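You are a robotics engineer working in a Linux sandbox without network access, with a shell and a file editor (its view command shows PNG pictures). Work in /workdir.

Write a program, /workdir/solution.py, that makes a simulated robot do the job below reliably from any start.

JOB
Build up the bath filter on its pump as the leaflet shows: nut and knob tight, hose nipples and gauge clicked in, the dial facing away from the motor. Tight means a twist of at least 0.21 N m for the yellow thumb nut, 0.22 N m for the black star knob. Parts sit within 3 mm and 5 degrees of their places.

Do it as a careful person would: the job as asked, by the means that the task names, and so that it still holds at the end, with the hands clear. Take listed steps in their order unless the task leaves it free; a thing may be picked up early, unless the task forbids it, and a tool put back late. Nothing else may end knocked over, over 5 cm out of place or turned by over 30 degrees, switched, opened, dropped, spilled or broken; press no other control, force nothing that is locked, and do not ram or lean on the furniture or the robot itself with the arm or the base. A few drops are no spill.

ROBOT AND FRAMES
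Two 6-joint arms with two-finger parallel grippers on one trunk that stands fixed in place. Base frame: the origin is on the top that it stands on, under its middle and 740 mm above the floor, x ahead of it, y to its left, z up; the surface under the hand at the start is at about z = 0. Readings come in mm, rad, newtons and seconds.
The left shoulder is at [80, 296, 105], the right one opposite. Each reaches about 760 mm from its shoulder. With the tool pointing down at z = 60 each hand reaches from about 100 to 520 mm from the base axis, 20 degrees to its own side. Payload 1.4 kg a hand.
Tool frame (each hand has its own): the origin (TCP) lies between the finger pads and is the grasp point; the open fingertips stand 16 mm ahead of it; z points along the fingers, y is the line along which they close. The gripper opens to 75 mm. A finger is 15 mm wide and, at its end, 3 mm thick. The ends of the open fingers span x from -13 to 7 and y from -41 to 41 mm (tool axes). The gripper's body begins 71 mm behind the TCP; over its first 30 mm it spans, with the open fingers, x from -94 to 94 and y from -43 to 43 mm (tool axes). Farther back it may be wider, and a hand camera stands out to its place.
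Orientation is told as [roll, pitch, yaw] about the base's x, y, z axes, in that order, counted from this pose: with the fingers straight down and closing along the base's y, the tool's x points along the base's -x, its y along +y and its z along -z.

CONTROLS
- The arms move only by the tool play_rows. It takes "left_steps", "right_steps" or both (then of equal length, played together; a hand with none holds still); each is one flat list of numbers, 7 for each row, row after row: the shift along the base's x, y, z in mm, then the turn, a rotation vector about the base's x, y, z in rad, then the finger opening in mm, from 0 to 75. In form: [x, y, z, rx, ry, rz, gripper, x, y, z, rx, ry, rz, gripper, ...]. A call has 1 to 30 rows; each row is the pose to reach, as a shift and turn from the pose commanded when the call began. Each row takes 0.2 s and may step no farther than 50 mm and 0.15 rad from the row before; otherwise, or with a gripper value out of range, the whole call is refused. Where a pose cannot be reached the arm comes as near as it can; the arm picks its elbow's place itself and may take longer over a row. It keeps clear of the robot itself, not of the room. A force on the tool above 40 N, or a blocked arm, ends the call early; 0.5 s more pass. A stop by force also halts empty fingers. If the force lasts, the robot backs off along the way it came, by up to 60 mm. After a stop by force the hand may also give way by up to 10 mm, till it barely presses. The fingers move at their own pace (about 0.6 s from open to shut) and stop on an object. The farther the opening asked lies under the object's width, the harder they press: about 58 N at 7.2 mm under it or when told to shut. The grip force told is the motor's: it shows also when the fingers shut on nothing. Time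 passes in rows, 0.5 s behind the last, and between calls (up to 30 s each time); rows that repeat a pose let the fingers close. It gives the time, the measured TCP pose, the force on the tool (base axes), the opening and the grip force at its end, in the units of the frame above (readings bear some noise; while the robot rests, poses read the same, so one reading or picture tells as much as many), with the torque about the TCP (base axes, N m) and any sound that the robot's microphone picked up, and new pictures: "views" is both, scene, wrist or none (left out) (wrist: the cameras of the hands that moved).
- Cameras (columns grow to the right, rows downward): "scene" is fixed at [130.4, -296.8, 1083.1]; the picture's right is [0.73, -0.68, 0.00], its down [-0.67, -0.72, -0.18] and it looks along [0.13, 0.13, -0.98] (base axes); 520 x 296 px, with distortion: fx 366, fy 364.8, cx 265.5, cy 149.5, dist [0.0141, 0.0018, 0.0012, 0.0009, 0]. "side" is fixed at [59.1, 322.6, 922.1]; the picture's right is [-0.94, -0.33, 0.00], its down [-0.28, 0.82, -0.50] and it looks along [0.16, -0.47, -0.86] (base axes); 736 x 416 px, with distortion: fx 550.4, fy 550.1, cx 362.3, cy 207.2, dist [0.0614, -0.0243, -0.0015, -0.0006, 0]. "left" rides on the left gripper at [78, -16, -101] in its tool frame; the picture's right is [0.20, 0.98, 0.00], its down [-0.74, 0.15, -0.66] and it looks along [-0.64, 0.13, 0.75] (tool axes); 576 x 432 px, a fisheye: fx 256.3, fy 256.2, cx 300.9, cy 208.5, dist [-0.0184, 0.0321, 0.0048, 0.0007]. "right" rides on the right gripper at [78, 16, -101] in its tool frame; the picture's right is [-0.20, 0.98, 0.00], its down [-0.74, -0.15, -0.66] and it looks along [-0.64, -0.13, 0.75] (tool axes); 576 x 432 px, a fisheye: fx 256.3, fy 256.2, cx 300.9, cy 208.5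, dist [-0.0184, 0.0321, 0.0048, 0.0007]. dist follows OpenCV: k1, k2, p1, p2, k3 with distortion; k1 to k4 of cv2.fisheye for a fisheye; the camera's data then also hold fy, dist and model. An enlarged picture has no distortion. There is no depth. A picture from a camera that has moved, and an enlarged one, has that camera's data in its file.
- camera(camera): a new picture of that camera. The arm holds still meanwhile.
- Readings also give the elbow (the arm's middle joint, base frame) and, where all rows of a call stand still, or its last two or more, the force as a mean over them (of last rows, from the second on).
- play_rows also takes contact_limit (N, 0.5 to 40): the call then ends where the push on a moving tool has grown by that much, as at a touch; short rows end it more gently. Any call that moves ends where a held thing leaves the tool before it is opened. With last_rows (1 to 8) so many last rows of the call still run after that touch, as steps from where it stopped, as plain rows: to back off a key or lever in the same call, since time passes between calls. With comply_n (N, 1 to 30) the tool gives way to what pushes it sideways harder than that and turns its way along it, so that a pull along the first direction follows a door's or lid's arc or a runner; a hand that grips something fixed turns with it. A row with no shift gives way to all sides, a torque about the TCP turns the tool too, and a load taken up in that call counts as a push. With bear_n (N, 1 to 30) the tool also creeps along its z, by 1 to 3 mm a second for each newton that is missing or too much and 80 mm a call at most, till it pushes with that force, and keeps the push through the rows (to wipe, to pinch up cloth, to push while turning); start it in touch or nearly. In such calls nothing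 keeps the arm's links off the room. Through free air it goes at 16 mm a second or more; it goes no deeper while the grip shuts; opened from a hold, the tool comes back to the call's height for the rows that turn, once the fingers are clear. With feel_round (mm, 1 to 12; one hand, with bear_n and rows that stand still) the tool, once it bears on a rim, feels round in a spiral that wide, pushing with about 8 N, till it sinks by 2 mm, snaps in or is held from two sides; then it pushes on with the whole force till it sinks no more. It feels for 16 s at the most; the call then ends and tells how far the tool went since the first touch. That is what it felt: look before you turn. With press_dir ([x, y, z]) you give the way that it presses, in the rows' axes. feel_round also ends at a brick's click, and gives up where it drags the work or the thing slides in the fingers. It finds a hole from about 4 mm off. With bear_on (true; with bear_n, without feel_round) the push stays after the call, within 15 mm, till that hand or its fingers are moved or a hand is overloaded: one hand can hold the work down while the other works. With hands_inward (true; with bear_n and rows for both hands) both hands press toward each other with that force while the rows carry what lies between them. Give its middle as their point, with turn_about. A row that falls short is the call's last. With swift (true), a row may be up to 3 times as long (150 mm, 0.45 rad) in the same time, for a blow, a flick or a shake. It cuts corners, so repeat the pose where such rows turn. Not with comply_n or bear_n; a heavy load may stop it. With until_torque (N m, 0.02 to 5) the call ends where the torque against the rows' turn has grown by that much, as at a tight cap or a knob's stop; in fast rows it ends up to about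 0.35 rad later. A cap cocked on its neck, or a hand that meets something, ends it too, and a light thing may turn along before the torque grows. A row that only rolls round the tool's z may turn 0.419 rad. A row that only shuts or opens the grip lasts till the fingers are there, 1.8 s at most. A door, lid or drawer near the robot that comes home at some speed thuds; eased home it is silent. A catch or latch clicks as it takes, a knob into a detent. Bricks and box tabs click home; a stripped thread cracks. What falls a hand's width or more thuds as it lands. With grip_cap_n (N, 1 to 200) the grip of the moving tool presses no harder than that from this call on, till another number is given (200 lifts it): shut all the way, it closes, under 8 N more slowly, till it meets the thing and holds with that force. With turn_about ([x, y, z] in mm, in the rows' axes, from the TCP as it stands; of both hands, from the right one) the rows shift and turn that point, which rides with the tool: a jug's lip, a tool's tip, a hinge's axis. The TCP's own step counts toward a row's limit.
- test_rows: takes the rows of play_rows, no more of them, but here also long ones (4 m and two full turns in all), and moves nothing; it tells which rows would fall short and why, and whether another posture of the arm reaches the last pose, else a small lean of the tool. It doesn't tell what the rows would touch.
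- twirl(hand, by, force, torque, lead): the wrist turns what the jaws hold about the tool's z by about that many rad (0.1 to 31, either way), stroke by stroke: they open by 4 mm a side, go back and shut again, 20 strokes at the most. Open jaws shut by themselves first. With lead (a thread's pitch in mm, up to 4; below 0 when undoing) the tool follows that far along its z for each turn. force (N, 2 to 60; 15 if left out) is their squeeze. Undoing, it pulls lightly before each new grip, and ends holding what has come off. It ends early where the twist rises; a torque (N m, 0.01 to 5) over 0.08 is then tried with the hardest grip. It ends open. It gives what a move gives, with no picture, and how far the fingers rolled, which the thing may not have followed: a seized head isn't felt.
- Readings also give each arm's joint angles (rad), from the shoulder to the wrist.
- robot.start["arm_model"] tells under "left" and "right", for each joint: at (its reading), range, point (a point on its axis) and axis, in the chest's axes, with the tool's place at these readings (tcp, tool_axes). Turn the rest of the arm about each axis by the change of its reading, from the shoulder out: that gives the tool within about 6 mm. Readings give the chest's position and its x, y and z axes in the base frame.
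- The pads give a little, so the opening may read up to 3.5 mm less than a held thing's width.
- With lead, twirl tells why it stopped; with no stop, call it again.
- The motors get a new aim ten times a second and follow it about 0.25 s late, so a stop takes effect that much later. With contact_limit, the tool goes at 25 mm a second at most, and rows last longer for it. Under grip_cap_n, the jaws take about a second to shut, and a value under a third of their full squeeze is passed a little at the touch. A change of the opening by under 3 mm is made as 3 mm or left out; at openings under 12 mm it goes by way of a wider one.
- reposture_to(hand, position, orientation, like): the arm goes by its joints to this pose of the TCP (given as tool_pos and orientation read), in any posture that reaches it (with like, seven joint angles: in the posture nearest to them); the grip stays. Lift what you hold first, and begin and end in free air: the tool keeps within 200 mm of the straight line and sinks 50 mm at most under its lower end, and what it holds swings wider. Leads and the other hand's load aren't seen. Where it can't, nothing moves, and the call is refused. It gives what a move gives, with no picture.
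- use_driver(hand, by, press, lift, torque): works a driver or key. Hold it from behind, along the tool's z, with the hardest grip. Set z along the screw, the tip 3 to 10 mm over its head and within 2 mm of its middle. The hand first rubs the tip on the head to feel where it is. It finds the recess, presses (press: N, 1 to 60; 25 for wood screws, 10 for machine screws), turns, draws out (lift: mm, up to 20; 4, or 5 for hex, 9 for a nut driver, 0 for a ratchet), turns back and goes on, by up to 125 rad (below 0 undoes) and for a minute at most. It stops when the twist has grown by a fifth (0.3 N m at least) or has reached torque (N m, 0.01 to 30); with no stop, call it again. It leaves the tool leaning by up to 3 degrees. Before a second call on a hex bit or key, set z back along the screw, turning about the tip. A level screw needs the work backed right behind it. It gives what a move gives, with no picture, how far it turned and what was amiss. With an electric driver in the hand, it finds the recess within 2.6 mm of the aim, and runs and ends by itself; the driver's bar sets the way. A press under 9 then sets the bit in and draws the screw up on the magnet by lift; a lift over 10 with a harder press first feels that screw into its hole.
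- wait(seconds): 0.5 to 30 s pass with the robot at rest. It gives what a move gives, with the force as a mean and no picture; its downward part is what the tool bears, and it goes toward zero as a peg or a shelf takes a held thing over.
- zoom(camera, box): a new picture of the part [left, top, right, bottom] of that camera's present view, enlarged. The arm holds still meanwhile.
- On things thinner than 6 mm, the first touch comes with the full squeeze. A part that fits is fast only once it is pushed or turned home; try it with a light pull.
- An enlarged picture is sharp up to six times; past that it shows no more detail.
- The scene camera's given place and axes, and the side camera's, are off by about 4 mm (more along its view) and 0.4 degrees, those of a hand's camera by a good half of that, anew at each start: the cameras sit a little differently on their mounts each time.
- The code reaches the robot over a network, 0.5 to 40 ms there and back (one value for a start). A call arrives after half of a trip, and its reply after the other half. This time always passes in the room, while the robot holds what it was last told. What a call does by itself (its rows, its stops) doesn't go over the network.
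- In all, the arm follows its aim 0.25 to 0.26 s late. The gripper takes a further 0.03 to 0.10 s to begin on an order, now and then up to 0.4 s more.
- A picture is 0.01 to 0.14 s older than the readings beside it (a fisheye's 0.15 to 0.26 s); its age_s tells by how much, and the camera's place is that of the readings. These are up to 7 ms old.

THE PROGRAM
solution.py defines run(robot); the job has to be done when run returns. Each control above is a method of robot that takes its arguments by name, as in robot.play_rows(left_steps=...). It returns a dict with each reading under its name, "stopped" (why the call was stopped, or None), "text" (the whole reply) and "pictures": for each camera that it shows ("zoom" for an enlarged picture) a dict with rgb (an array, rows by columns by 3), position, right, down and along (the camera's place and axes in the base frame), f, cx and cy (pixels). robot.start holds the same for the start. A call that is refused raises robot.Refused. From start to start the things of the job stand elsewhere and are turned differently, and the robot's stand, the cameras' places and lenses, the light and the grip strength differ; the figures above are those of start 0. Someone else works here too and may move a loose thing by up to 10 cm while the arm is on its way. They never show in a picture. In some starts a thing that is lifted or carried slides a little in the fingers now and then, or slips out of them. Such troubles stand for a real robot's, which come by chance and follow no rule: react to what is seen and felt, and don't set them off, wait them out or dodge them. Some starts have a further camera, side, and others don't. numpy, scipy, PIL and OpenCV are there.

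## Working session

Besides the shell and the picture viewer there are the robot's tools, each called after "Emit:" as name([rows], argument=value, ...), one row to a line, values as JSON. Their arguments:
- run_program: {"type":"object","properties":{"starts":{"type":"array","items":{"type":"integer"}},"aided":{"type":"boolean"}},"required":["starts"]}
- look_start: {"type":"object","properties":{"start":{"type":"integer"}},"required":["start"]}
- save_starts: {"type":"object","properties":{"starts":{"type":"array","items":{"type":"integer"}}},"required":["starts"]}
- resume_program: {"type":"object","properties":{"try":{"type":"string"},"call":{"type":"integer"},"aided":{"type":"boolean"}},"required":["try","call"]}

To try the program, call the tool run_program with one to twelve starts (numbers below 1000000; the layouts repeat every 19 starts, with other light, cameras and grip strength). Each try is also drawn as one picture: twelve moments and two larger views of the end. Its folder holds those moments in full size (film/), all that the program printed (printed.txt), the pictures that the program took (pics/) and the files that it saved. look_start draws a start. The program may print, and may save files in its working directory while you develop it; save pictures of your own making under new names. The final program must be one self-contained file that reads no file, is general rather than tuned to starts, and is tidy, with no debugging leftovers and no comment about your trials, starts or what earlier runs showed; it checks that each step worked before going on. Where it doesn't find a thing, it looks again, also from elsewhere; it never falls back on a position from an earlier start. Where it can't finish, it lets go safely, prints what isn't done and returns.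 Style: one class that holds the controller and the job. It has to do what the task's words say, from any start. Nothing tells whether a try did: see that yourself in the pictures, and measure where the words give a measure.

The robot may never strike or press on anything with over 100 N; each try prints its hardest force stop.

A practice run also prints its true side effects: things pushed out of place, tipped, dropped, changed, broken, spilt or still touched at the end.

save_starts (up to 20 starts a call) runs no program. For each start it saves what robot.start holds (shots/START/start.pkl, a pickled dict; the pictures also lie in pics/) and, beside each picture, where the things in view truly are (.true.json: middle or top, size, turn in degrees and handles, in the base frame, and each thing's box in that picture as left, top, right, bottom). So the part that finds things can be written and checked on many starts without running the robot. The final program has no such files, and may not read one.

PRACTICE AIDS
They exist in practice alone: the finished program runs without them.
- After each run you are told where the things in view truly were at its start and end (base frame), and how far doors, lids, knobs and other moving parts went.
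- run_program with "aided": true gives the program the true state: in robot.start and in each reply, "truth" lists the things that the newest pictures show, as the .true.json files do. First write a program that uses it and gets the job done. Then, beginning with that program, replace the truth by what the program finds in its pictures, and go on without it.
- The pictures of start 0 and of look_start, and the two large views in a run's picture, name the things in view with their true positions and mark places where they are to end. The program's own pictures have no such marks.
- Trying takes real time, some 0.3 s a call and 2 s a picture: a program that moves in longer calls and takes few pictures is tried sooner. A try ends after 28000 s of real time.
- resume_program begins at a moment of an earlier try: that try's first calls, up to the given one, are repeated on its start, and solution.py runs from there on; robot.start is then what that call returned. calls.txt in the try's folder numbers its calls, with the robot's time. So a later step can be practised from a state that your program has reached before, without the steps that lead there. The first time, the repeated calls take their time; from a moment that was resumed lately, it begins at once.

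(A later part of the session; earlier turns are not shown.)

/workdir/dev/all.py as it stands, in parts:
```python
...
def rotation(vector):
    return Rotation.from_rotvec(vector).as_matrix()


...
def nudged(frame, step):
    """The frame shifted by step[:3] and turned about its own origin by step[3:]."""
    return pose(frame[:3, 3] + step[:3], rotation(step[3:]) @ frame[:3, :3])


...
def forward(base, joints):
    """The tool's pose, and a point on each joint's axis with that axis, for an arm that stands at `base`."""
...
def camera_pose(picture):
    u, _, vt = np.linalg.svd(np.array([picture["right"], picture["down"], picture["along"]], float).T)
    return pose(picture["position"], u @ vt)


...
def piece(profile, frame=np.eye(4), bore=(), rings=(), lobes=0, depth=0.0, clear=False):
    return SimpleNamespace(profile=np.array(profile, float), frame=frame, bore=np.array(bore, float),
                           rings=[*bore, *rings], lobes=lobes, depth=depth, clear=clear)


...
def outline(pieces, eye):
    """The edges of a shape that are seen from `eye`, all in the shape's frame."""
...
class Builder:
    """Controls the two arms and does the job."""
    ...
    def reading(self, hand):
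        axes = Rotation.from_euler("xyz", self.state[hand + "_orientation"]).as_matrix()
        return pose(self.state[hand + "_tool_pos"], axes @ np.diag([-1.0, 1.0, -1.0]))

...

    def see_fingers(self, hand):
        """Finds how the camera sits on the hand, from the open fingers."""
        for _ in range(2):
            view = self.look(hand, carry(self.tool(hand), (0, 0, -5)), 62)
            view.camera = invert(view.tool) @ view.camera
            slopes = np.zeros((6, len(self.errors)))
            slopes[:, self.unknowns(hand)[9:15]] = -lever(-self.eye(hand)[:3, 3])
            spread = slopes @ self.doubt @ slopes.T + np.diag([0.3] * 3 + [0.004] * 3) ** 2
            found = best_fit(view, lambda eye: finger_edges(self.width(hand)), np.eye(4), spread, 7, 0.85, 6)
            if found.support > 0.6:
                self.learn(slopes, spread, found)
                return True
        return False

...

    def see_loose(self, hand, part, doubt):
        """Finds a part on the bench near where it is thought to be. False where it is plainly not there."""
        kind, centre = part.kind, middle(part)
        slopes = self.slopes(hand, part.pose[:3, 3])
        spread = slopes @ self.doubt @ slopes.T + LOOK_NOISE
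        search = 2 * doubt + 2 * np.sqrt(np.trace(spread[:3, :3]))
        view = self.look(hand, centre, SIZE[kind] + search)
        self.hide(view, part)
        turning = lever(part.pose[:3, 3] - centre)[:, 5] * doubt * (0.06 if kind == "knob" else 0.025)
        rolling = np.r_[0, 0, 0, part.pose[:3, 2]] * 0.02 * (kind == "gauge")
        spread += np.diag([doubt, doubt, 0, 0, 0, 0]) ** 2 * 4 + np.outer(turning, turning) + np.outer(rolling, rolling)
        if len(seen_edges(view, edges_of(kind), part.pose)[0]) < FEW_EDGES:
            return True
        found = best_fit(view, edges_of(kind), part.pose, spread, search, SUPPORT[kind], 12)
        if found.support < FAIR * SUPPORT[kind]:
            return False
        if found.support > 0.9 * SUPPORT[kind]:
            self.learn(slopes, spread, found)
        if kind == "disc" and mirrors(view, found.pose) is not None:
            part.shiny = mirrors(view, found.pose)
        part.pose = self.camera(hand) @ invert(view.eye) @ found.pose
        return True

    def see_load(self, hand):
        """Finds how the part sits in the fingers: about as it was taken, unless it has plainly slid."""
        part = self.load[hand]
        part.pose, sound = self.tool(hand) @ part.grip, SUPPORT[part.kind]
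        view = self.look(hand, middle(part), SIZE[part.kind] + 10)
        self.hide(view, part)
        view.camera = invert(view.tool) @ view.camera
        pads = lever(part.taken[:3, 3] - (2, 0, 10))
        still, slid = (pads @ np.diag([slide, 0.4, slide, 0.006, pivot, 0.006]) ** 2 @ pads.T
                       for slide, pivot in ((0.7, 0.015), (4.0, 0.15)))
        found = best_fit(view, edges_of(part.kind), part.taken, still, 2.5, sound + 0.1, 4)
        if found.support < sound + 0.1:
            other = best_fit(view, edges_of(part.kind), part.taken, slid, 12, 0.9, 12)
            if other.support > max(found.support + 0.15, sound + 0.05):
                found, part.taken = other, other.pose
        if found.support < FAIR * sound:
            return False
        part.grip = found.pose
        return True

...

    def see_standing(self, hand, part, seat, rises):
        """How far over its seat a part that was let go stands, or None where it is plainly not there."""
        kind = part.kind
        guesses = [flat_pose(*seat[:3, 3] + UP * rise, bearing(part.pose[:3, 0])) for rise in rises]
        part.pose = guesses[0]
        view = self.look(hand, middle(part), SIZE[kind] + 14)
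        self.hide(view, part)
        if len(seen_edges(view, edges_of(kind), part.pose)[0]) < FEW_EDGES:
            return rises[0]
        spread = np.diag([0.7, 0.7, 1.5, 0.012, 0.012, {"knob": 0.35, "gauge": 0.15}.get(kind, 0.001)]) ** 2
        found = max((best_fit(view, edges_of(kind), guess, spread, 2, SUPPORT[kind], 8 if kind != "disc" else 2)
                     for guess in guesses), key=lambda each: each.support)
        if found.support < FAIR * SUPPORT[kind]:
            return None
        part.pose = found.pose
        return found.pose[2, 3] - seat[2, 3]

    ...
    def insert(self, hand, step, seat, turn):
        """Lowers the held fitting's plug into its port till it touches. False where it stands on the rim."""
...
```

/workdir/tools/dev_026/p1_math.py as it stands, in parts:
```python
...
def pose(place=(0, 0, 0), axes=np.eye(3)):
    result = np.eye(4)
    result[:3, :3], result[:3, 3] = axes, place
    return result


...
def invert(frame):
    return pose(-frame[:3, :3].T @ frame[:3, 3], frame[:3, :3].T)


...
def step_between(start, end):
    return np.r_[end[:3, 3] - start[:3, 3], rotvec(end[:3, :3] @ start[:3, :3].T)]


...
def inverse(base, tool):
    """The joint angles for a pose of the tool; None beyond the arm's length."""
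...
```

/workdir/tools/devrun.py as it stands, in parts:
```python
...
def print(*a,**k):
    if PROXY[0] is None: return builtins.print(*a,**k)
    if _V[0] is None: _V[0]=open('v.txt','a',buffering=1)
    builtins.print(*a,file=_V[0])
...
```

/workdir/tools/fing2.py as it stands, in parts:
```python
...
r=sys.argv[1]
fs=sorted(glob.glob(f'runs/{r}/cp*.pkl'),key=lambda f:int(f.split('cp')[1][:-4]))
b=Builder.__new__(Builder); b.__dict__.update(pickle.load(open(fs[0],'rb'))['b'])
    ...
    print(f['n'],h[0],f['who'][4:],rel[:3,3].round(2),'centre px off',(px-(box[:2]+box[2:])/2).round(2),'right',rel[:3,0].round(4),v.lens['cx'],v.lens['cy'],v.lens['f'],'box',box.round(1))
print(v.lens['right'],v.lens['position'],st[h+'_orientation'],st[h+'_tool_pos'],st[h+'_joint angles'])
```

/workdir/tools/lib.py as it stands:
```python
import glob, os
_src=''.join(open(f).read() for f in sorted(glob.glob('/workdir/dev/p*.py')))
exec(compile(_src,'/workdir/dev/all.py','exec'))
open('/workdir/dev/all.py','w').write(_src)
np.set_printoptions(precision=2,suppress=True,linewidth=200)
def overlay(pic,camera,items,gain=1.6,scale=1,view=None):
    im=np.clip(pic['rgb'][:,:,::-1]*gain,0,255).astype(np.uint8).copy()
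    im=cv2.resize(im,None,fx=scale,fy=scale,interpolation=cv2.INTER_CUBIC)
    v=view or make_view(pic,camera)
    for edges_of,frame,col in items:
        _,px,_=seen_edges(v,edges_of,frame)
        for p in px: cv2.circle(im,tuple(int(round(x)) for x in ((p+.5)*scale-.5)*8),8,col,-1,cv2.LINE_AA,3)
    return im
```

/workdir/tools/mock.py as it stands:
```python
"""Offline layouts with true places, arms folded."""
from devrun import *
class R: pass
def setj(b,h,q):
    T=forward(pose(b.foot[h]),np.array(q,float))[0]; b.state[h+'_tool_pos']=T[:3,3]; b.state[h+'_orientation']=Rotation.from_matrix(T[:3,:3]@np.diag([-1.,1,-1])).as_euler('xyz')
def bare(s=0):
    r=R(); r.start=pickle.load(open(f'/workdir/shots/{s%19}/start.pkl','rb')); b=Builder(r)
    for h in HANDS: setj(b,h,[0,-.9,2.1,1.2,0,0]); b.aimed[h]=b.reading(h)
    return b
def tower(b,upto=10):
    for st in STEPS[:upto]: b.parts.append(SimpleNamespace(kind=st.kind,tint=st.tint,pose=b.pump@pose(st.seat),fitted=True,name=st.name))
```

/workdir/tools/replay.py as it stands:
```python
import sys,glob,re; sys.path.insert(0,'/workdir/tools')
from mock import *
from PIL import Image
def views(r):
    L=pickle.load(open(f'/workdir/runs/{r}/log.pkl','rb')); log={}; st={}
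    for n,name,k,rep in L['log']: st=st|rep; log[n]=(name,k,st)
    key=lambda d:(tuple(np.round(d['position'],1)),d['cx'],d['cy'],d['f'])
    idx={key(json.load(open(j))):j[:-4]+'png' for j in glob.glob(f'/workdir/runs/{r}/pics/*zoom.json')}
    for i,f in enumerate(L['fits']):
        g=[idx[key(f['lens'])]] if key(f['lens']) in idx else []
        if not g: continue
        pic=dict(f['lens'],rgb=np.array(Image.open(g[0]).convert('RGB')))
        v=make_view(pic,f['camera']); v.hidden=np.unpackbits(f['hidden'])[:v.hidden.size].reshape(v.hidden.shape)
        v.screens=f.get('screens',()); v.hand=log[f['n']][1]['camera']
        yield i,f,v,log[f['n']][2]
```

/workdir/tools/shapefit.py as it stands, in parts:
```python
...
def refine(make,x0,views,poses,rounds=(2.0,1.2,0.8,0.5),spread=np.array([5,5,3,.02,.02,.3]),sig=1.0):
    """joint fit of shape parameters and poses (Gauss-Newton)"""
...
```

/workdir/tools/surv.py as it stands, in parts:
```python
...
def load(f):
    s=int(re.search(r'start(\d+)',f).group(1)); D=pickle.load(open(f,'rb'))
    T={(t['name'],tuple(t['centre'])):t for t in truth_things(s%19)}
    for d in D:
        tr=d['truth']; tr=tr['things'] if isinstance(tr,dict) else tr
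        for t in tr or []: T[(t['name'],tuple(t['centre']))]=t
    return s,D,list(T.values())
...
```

```bash
cd /workdir; export OMP_NUM_THREADS=1 OPENBLAS_NUM_THREADS=1; sed -n 92,182p dev/p1_math.py; cat > tools/fing3.py <<'E'
import sys; sys.path.insert(0,'/workdir/tools')
from replay import *
np.set_printoptions(precision=2,suppress=True,linewidth=220)
r=sys.argv[1]
fs=sorted(glob.glob(f'runs/{r}/cp*.pkl'),key=lambda f:int(f.split('cp')[1][:-4]))
b=Builder.__new__(Builder); b.__dict__.update(pickle.load(open(fs[0],'rb'))['b'])
seen=set()
for i,f,v,st in views(r):
    if f['who'] not in('see_load','see_loose','see_standing','see_fingers') or f['n'] in seen: continue
    seen.add(f['n']); b.state.update(st); h=v.hand
    if h!='right': continue
    q=np.array(st[h+'_joint angles']); R=b.reading(h); C=camera_pose(v.lens)@invert(b.mount[h])
    qr=inverse(pose(b.foot[h]),R); qc=inverse(pose(b.foot[h]),C)
    s=step_between(R,C)
    print(f['n'],f['who'][4:9],'cam-read',s[:3],s[3:]*1000,'| q',q,'| qr',qr,'| qc-qr',(qc-qr)*1000)
print(repr(v.lens['right'].tolist()))
E
python3 tools/fing3.py 027_start24 | awk 'NR<16 || NR>40'
```

```text
def wrapped(angle, period=2 * np.pi):
    return (angle + period / 2) % period - period / 2


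def tool_yaw(tool):
    return bearing(tool[:3, 1]) - np.pi / 2


def tool_axes(yaw, lean):
    """Fingers closing level, leaning from straight down toward the heading `yaw`."""
    return rotation(UP * yaw) @ rotation([0, -lean, 0]) @ np.diag([-1.0, 1.0, -1.0])


# The arm: swing, shoulder, elbow, wrist pitch, wrist yaw and roll

SHOULDER = (20.0, 105.0)
UPPER_ARM = 264.0
FOREARM = (245.0, 60.0)
WRIST_LINK = 74.05
WRIST_TO_TCP = np.array([44.07, 0.0, 166.3])
LEVEL_TOOL = np.array([[0.0, 0, 1], [0, 1, 0], [-1, 0, 0]])
JOINT_RANGE = np.array([[-2.58, 2.58], [-1.535, 2.05], [0.04, 3.05], [-1.535, 1.535],
                        [-1.535, 1.535], [-2.055, 2.055]])


def forward(base, joints):
    """The tool's pose, and a point on each joint's axis with that axis, for an arm that stands at `base`."""
    swing, shoulder, elbow, pitch, yaw, roll = joints
    out, side = heading(swing), heading(swing + np.pi / 2)
    slope = shoulder + elbow - np.pi / 2
    points = [0 * UP, SHOULDER[0] * out + SHOULDER[1] * UP]
    points.append(points[1] + UPPER_ARM * (np.sin(shoulder) * out + np.cos(shoulder) * UP))
    points.append(points[2] + FOREARM[0] * (np.cos(slope) * out - np.sin(slope) * UP)
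                  + FOREARM[1] * (np.sin(slope) * out + np.cos(slope) * UP))
    ahead = np.cos(slope + pitch) * out - np.sin(slope + pitch) * UP
    above = np.sin(slope + pitch) * out + np.cos(slope + pitch) * UP
    wrist = points[3] + WRIST_LINK * ahead
    along = np.cos(yaw) * ahead - np.sin(yaw) * side
    across = np.sin(yaw) * ahead + np.cos(yaw) * side
    axes = np.array([np.sin(roll) * across - np.cos(roll) * above,
                     np.cos(roll) * across + np.sin(roll) * above, along]).T
    return (base @ pose(wrist + axes @ WRIST_TO_TCP, axes), carry(base, points + [wrist, wrist]),
            np.array([UP, side, side, side, -above, along]) @ base[:3, :3].T)


def inverse(base, tool):
    """The joint angles for a pose of the tool; None beyond the arm's length."""
    tool = invert(base) @ tool
    wrist = tool[:3, 3] - tool[:3, :3] @ WRIST_TO_TCP
    swing = bearing(wrist)
    out, side = heading(swing), heading(swing + np.pi / 2)
    along = tool[:3, 2]
    dip = np.arctan2(-along[2], along @ out)
    yaw = -np.arcsin(np.clip(along @ side, -1, 1))
    above = np.sin(dip) * out + np.cos(dip) * UP
    roll = np.arctan2(tool[:3, 1] @ above, -tool[:3, 0] @ above)
    reach = wrist @ out - SHOULDER[0] - WRIST_LINK * np.cos(dip)
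    rise = wrist[2] - SHOULDER[1] + WRIST_LINK * np.sin(dip)
    forearm = np.hypot(*FOREARM)
    cosine = (reach ** 2 + rise ** 2 - UPPER_ARM ** 2 - forearm ** 2) / (2 * UPPER_ARM * forearm)
    if abs(cosine) > 0.995:
        return None
    bend = np.arccos(cosine)
    shoulder = np.arctan2(reach, rise) - np.arctan2(forearm * np.sin(bend), UPPER_ARM + forearm * cosine)
    elbow = bend + np.arctan2(FOREARM[1], FOREARM[0])
    return np.array([swing, shoulder, elbow, dip - (shoulder + elbow - np.pi / 2), yaw, roll])


def joint_room(joints):
    """How far the joints stay from their limits; below 0 where the pose is out of reach."""
    if joints is None:
        return -1.0
    return min((joints - JOINT_RANGE[:, 0]).min(), (JOINT_RANGE[:, 1] - joints).min())


def joint_errors(joints):
    """Maps an arm's unknowns (six zero errors, three gives under weight) to joint errors."""
    tool, points, axes = forward(np.eye(4), joints)
    centres = np.array([points[1:3].mean(0), points[2:4].mean(0), points[4], points[4] + 70 * tool[:3, 2]])
    weights = np.array([15.0, 10.0, 8.0, 7.0])
    result = np.c_[np.eye(6), np.zeros((6, 3))]
    for k in range(3):
        arms = np.cross(centres[k:] - points[k + 1], -UP) @ axes[k + 1]
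        result[k + 1, 6 + k] = weights[k:] @ arms / 1000
    return result


def jacobian(base, joints, point):
    _, points, axes = forward(base, joints)
    return np.vstack([np.cross(axes, point - points).T, axes.T])
45 finge cam-read [ 0.31 -0.23 -0.27] [ 0.02 -0.26 -0.27] | q [ 0.34 -0.41  0.    1.83  1.31  1.45 -0.26] | qr [ 0.33 -0.41  1.83  1.31 -0.12 -0.25] | qc-qr [-1.66  0.17  1.09 -1.35 -0.49 -1.31]
56 loose cam-read [0.54 1.78 0.55] [-2.15  1.71 -0.5 ] | q [-1.53 -0.03  0.    1.96  1.18  1.66  1.06] | qr [-1.53 -0.03  1.96  1.18  0.09  1.06] | qc-qr [ 3.41 -8.86  6.07  1.07  1.89  3.89]
59 loose cam-read [0.82 2.12 0.17] [-1.37  2.23 -0.63] | q [-1.06 -0.14  0.    2.21  1.08  2.12  1.51] | qr [-1.06 -0.14  2.21  1.08  0.55  1.51] | qc-qr [ 9.73 -3.81  3.08  7.09  2.53 12.22]
62 loose cam-read [ 0.59  2.2  -0.05] [-2.14  2.65  0.37] | q [-1.06 -0.12  0.    2.28  0.98  2.13  1.5 ] | qr [-1.06 -0.12  2.28  0.98  0.56  1.5 ] | qc-qr [ 9.56 -5.12  5.32  4.99  3.39 10.83]
70 load cam-read [-0.72  0.41 -0.19] [-3.13  0.85 -1.11] | q [-0.64  0.07  0.    2.32  1.25  0.64  0.99] | qr [-0.63  0.07  2.32  1.25 -0.93  0.99] | qc-qr [-0.02 -6.06  4.22 -2.57  2.13  4.03]
73 load cam-read [-0.68  0.38 -0.33] [-2.12 -0.23 -2.62] | q [-0.62  0.09  0.    2.33  1.21  0.63  1.02] | qr [-0.62  0.09  2.33  1.22 -0.94  1.02] | qc-qr [-0.68 -6.02  5.88 -4.66  0.49  4.18]
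77 load cam-read [-0.56  0.4  -0.08] [-3.43  0.13 -2.7 ] | q [-0.62  0.09  0.    2.34  1.21  0.62  1.01] | qr [-0.62  0.09  2.34  1.21 -0.95  1.01] | qc-qr [-0.04 -7.81  5.17 -4.46  1.25  6.39]
96 stand cam-read [-0.64  0.54 -0.06] [-2.57 -0.11 -3.01] | q [-0.62  0.06  0.    2.32  1.27  0.61  1.02] | qr [-0.62  0.06  2.32  1.27 -0.96  1.02] | qc-qr [-0.01 -7.99  5.81 -4.51  0.31  6.25]
100 stand cam-read [-0.46 -0.    0.1 ] [-0.77 -0.17 -0.04] | q [ 0.21 -0.27  0.    2.04  1.12  1.76  0.53] | qr [ 0.21 -0.27  2.04  1.12  0.19  0.53] | qc-qr [ 1.03 -1.69  0.85  1.    1.02  0.86]
110 stand cam-read [1.7  0.2  0.18] [-0.22  1.72 -0.21] | q [ 0.09 -0.15  0.    1.97  1.34  1.23 -1.5 ] | qr [ 0.09 -0.16  1.97  1.34 -0.34 -1.5 ] | qc-qr [ 0.25  8.11 -7.52  0.97  0.06  0.49]
114 loose cam-read [-0.69  0.54  0.64] [-0.86 -0.06 -1.23] | q [-0.47 -0.03  0.    1.98  1.16  1.63  0.47] | qr [-0.47 -0.03  1.98  1.16  0.06  0.47] | qc-qr [ 0.96 -4.05  1.27  2.46  0.82  2.17]
117 loose cam-read [-0.86  0.33 -0.14] [-1.28 -0.04 -0.07] | q [-0.33 -0.5   0.    2.5   0.67  1.66  0.1 ] | qr [-0.33 -0.5   2.5   0.67  0.09  0.1 ] | qc-qr [ 1.37 -4.74  3.08  1.28  1.73  0.73]
120 loose cam-read [-0.67  0.37 -0.18] [-1.83  0.4  -0.07] | q [-0.33 -0.49  0.    2.57  0.59  1.66  0.09] | qr [-0.33 -0.49  2.57  0.59  0.09  0.09] | qc-qr [ 2.59 -3.69  2.68  0.93  2.88  1.51]
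133 loose cam-read [-0.91  0.85  0.23] [-1.69  1.74  0.39] | q [-0.42  0.59  0.    1.16  1.14  1.79  0.57] | qr [-0.42  0.59  1.16  1.14  0.22  0.57] | qc-qr [ 1.83 -4.43  6.11 -0.59  2.54  0.85]
136 loose cam-read [-0.89  1.2  -0.27] [-2.4   0.51 -0.44] | q [-0.33  0.36  0.    1.68  0.69  1.93  0.61] | qr [-0.32  0.37  1.68  0.69  0.36  0.61] | qc-qr [ 3.28 -4.2   7.22 -2.35  3.7   2.63]
369 stand cam-read [ 0.58 -0.36  0.04] [ 0.4  -0.52  0.13] | q [ 0.57  0.11  0.    1.71  1.18  1.57 -0.03] | qr [ 0.57  0.11  1.71  1.18 -0.   -0.03] | qc-qr [-2.01  0.51 -0.76 -0.4  -0.35 -2.11]
376 stand cam-read [ 0.55 -0.19  0.08] [0.63 0.47 0.21] | q [ 0.56  0.12  0.    1.75  1.13  1.57 -0.03] | qr [ 0.57  0.12  1.75  1.14 -0.   -0.03] | qc-qr [-1.86  1.42 -1.94  0.59 -1.05 -1.95]
[-0.3781, 0.9254, 0.0253]
```

```bash
cd /workdir; export OMP_NUM_THREADS=1 OPENBLAS_NUM_THREADS=1; cat > tools/fing4.py <<'E'
import sys; sys.path.insert(0,'/workdir/tools')
from replay import *
from scipy.optimize import least_squares
np.set_printoptions(precision=2,suppress=True,linewidth=220)
for r in sys.argv[1:]:
  fs=sorted(glob.glob(f'runs/{r}/cp*.pkl'),key=lambda f:int(f.split('cp')[1][:-4]))
  b=Builder.__new__(Builder); b.__dict__.update(pickle.load(open(fs[0],'rb'))['b'])
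  L=pickle.load(open(f'/workdir/runs/{r}/log.pkl','rb')); log={}; st={}
  for n,name,k,rep in L['log']: st=st|rep; log[n]=(name,k,st)
  for h in HANDS:
    D=[];seen=set()
    for f in L['fits']:
        name,k,st=log[f['n']]
        if k.get('camera')!=h or f['n'] in seen: continue
        seen.add(f['n']); b.state.update(st); q=np.array(st[h+'_joint angles']); q=np.r_[q[0],q[1],q[3],q[4],q[5]-np.pi/2,q[6]]
        D.append((q,b.reading(h),camera_pose(f['lens'])))
    if len(D)<12: continue
    W=np.r_[1,1,1,300,300,300]
    def rep(name,fun,n):
        z=least_squares(lambda x:np.ravel([fun(x,*d)*W for d in D]),np.zeros(n),x_scale='jac').x
        e=np.array([fun(z,*d) for d in D]); print(r,h,len(D),name,'rms',e[:,:3].std(0),e[:,3:].std(0)*1000,'|',z[:3],z[3:6]*1000,z[6:9],z[9:12]*1000)
    B=pose(b.foot[h]); M=b.mount[h]
    rep('cam~read@M      ',lambda x,q,R,C:step_between(R@nudged(M,x),C),6)
    rep('cam~(read+d)@M  ',lambda x,q,R,C:step_between(nudged(R,x[6:])@nudged(M,x[:6]),C),12)
    rep('cam~fk@M        ',lambda x,q,R,C:step_between(forward(nudged(B,x[6:12]),q+np.r_[0,x[12:16],0])[0]@nudged(M,x[:6]),C),16)
    rep('read~fk+d       ',lambda x,q,R,C:step_between(nudged(forward(B,q)[0],x[:6]),R),6)
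E
python3 tools/fing4.py 027_start24 027_start37
```

```text
027_start24 left 27 cam~read@M       rms [0.17 0.22 0.21] [0.79 0.88 0.77] | [-0.61 -0.46  0.11] [-0.72 -2.3  -1.5 ] [] []
027_start24 left 27 cam~(read+d)@M   rms [0.11 0.13 0.15] [0.66 0.59 0.31] | [-0.76 -0.33 -0.15] [-1.52 -2.11 -2.97] [-1.02  0.   -0.09] [-1.32  1.26 -2.34]
027_start24 left 27 cam~fk@M         rms [48.52 19.07 38.12] [  88.84   54.68 1239.62] | [ -36.06  -13.33 -181.08] [ -61.67   -3.76 -157.35] [ 265.51 -243.45  765.29] [3117.22 -105.45 -447.89]
027_start24 left 27 read~fk+d        rms [  0.19 129.12   0.41] [  54.66   35.79 1422.92] | [  -0.07 -794.17    0.11] [  75.09   -0.14 1992.87] [] []
027_start24 right 76 cam~read@M       rms [0.35 0.33 0.18] [0.52 0.84 0.82] | [ 0.16 -1.24 -0.17] [-1.18 -1.56 -0.46] [] []
027_start24 right 76 cam~(read+d)@M   rms [0.16 0.17 0.18] [0.42 0.67 0.79] | [ 0.45 -1.09 -0.9 ] [-0.63 -1.44 -1.33] [ 0.42  0.79 -0.86] [-0.89  1.18 -1.84]
027_start24 right 76 cam~fk@M         rms [0.2  0.19 0.17] [0.7  0.81 0.79] | [ 0.48 -0.96 -1.16] [-0.9  -1.46 -1.07] [ 0.32  1.   -0.65] [-1.08  1.25 -1.3 ]
027_start24 right 76 read~fk+d        rms [0.16 0.2  0.19] [0.72 0.96 1.2 ] | [-0.02  0.01  0.03] [-0.19  0.03  0.12] [] []
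027_start37 left 42 cam~read@M       rms [0.23 0.28 0.21] [0.76 0.54 0.59] | [ 0.48 -0.4   0.07] [ 0.56 -0.17  0.34] [] []
027_start37 left 42 cam~(read+d)@M   rms [0.13 0.25 0.17] [0.55 0.47 0.55] | [ 0.7  -0.6  -0.01] [ 1.08  0.31 -0.02] [ 0.84  0.48 -0.04] [ 0.81 -1.32  0.31]
027_start37 left 42 cam~fk@M         rms [51.49 85.72 45.78] [ 379.57  339.36 1036.93] | [-112.98    1.24  -63.13] [-632.78  -66.14 -441.24] [  99.71 -119.81  145.02] [   54.87  -209.48 -1820.19]
027_start37 left 42 read~fk+d        rms [  0.21 238.6    0.24] [ 132.65   81.25 1250.26] | [   0.07 -258.78    0.1 ] [  108.95    -0.04 -1447.22] [] []
027_start37 right 37 cam~read@M       rms [0.48 0.3  0.37] [0.59 0.66 0.58] | [ 0.5   0.6  -0.56] [ 0.11  0.11 -1.43] [] []
027_start37 right 37 cam~(read+d)@M   rms [0.15 0.19 0.18] [0.47 0.54 0.58] | [-0.08  1.11 -0.73] [ 0.09  0.78 -1.1 ] [ 0.09 -1.08 -0.63] [ 0.83 -0.75  0.03]
027_start37 right 37 cam~fk@M         rms [0.24 0.22 0.23] [0.87 0.79 0.69] | [-0.05  0.99 -0.69] [-0.08  1.24 -1.54] [-0.06 -1.19 -0.9 ] [ 0.14 -0.77 -0.35]
027_start37 right 37 read~fk+d        rms [0.21 0.23 0.3 ] [1.17 0.96 0.83] | [ 0.03 -0.01  0.03] [-0.17 -0.24 -0.05] [] []
```

```bash
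cd /workdir; export OMP_NUM_THREADS=1 OPENBLAS_NUM_THREADS=1; python3 - <<'E'
import sys; sys.path.insert(0,'/workdir/tools')
from replay import *
worst=0;n=0
for r in sorted(glob.glob('runs/02[67]_*')):
  fs=sorted(glob.glob(f'{r}/cp*.pkl'),key=lambda f:int(f.split('cp')[1][:-4]))
  if not fs: continue
  b=Builder.__new__(Builder); b.__dict__.update(pickle.load(open(fs[0],'rb'))['b'])
  L=pickle.load(open(f'{r}/log.pkl','rb')); log={}; st={}
  for m,name,k,rep in L['log']: st=st|rep; log[m]=(name,k,st)
  for f in L['fits']:
    name,k,st=log[f['n']]; h=k.get('camera')
    if h in HANDS:
        b.state.update(st); s=step_between(b.reading(h)@b.mount[h],camera_pose(f['lens'])); worst=max(worst,np.linalg.norm(s[3:])); n+=1
print(n,worst)
E
cat > tools/calg.py <<'E'
import sys; sys.path.insert(0,'/workdir/tools')
from replay import *
from shapefit import refine
def make(x):
    rp,ch,rc0,lp,rc,lc,dial,hw,hw2=x
    return [piece([(0,rc0),(ch,rp),(lp,rp)]),piece([(lp,rc),(lc,rc)]),piece([(-hw,20),(hw2,20)],pose(dial*UP,rotation([0,np.pi/2,0])),rings=[(hw2,18)])]
x0=[5.05,1.5,3.8,15.1,7.6,28,46.5,9.8,9.8]
V=[];P=[]
for r in sys.argv[1:]:
    for i,f,v,st in views(r):
        if f['kind']=='gauge' and f['who'] in('see_loose','see_load','witness') and f['support']>.6 and len(V)<30 and (f['who']!='see_load' or i%4==0): V.append(v);P.append(f['pose'])
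print(len(V))
x,Q=refine(make,x0,V,P,rounds=(1.2,.8,.6,.4,.4),spread=np.array([8,8,8,.05,.05,.05]))
for p,q in zip(P,Q): print((invert(p)@q)[:3,3].round(1),end=' ')
T=[cv2.resize(overlay(v.lens,v.camera,[(lambda e:outline(make(x),e),q,(0,255,0))],gain=1.3,view=v),(520,520)) for v,q in list(zip(V,Q))[:6]]
cv2.imwrite('view/a.png',np.vstack([np.hstack(T[:3]),np.hstack(T[3:])]))
E
time timeout 500 python3 tools/calg.py 027_start36 027_start24 027_start28 027_start21 027_start31 027_start19
```

```text
2964 0.005466597244319522
30
[ 4.92  1.56  3.68 15.11  7.64 27.68 46.3   9.92  9.82] rms 0.64
[ 4.9   1.62  3.67 15.12  7.57 27.66 46.3   9.87  9.9 ] rms 0.48
[ 4.91  1.68  3.68 15.15  7.53 27.69 46.31  9.86  9.91] rms 0.39
[ 4.9   1.71  3.66 15.14  7.53 27.66 46.27  9.84  9.94] rms 0.32
[ 4.9   1.74  3.65 15.13  7.51 27.66 46.26  9.82  9.96] rms 0.32
[ 0.1 -0.2  0.3] [-1.   0.4 -0.3] [-0.7  0.4 -0.3] [ 0.2 -0.2  0.3] [ 0.  -0.1 -0.1] [-0.  -0.2 -0. ] [-0.3  0.2  0.2] [ 0.1 -0.2  0.1] [-0.  -0.1  0.3] [0.1 0.  0.2] [ 0.3 -0.2 -0.8] [ 0.3 -0.3 -0.8] [-0.  -0.3  0.2] [ 0.  -0.1 -0.3] [-0.  -0.1  0.1] [ 0.1 -0.9 -0.6] [0.1 0.4 0.2] [-0.2 -0.1  0.2] [-0.1 -0.1  0.3] [ 0.1 -0.1  0.3] [ 0.3 -0.4 -0.7] [0.3 0.3 0.2] [ 0.4  1.  -0.3] [ 0.2  0.3 -0.1] [-0.  -0.2  0. ] [ 0.2 -0.1 -0.8] [ 0.1 -0.1 -0.9] [ 0.3 -0.1  0.3] [-0.3  0.1 -0.1] [-0.6  0.  -0.3] 
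real	0m26.645s
user	0m25.013s
sys	0m1.491s
```

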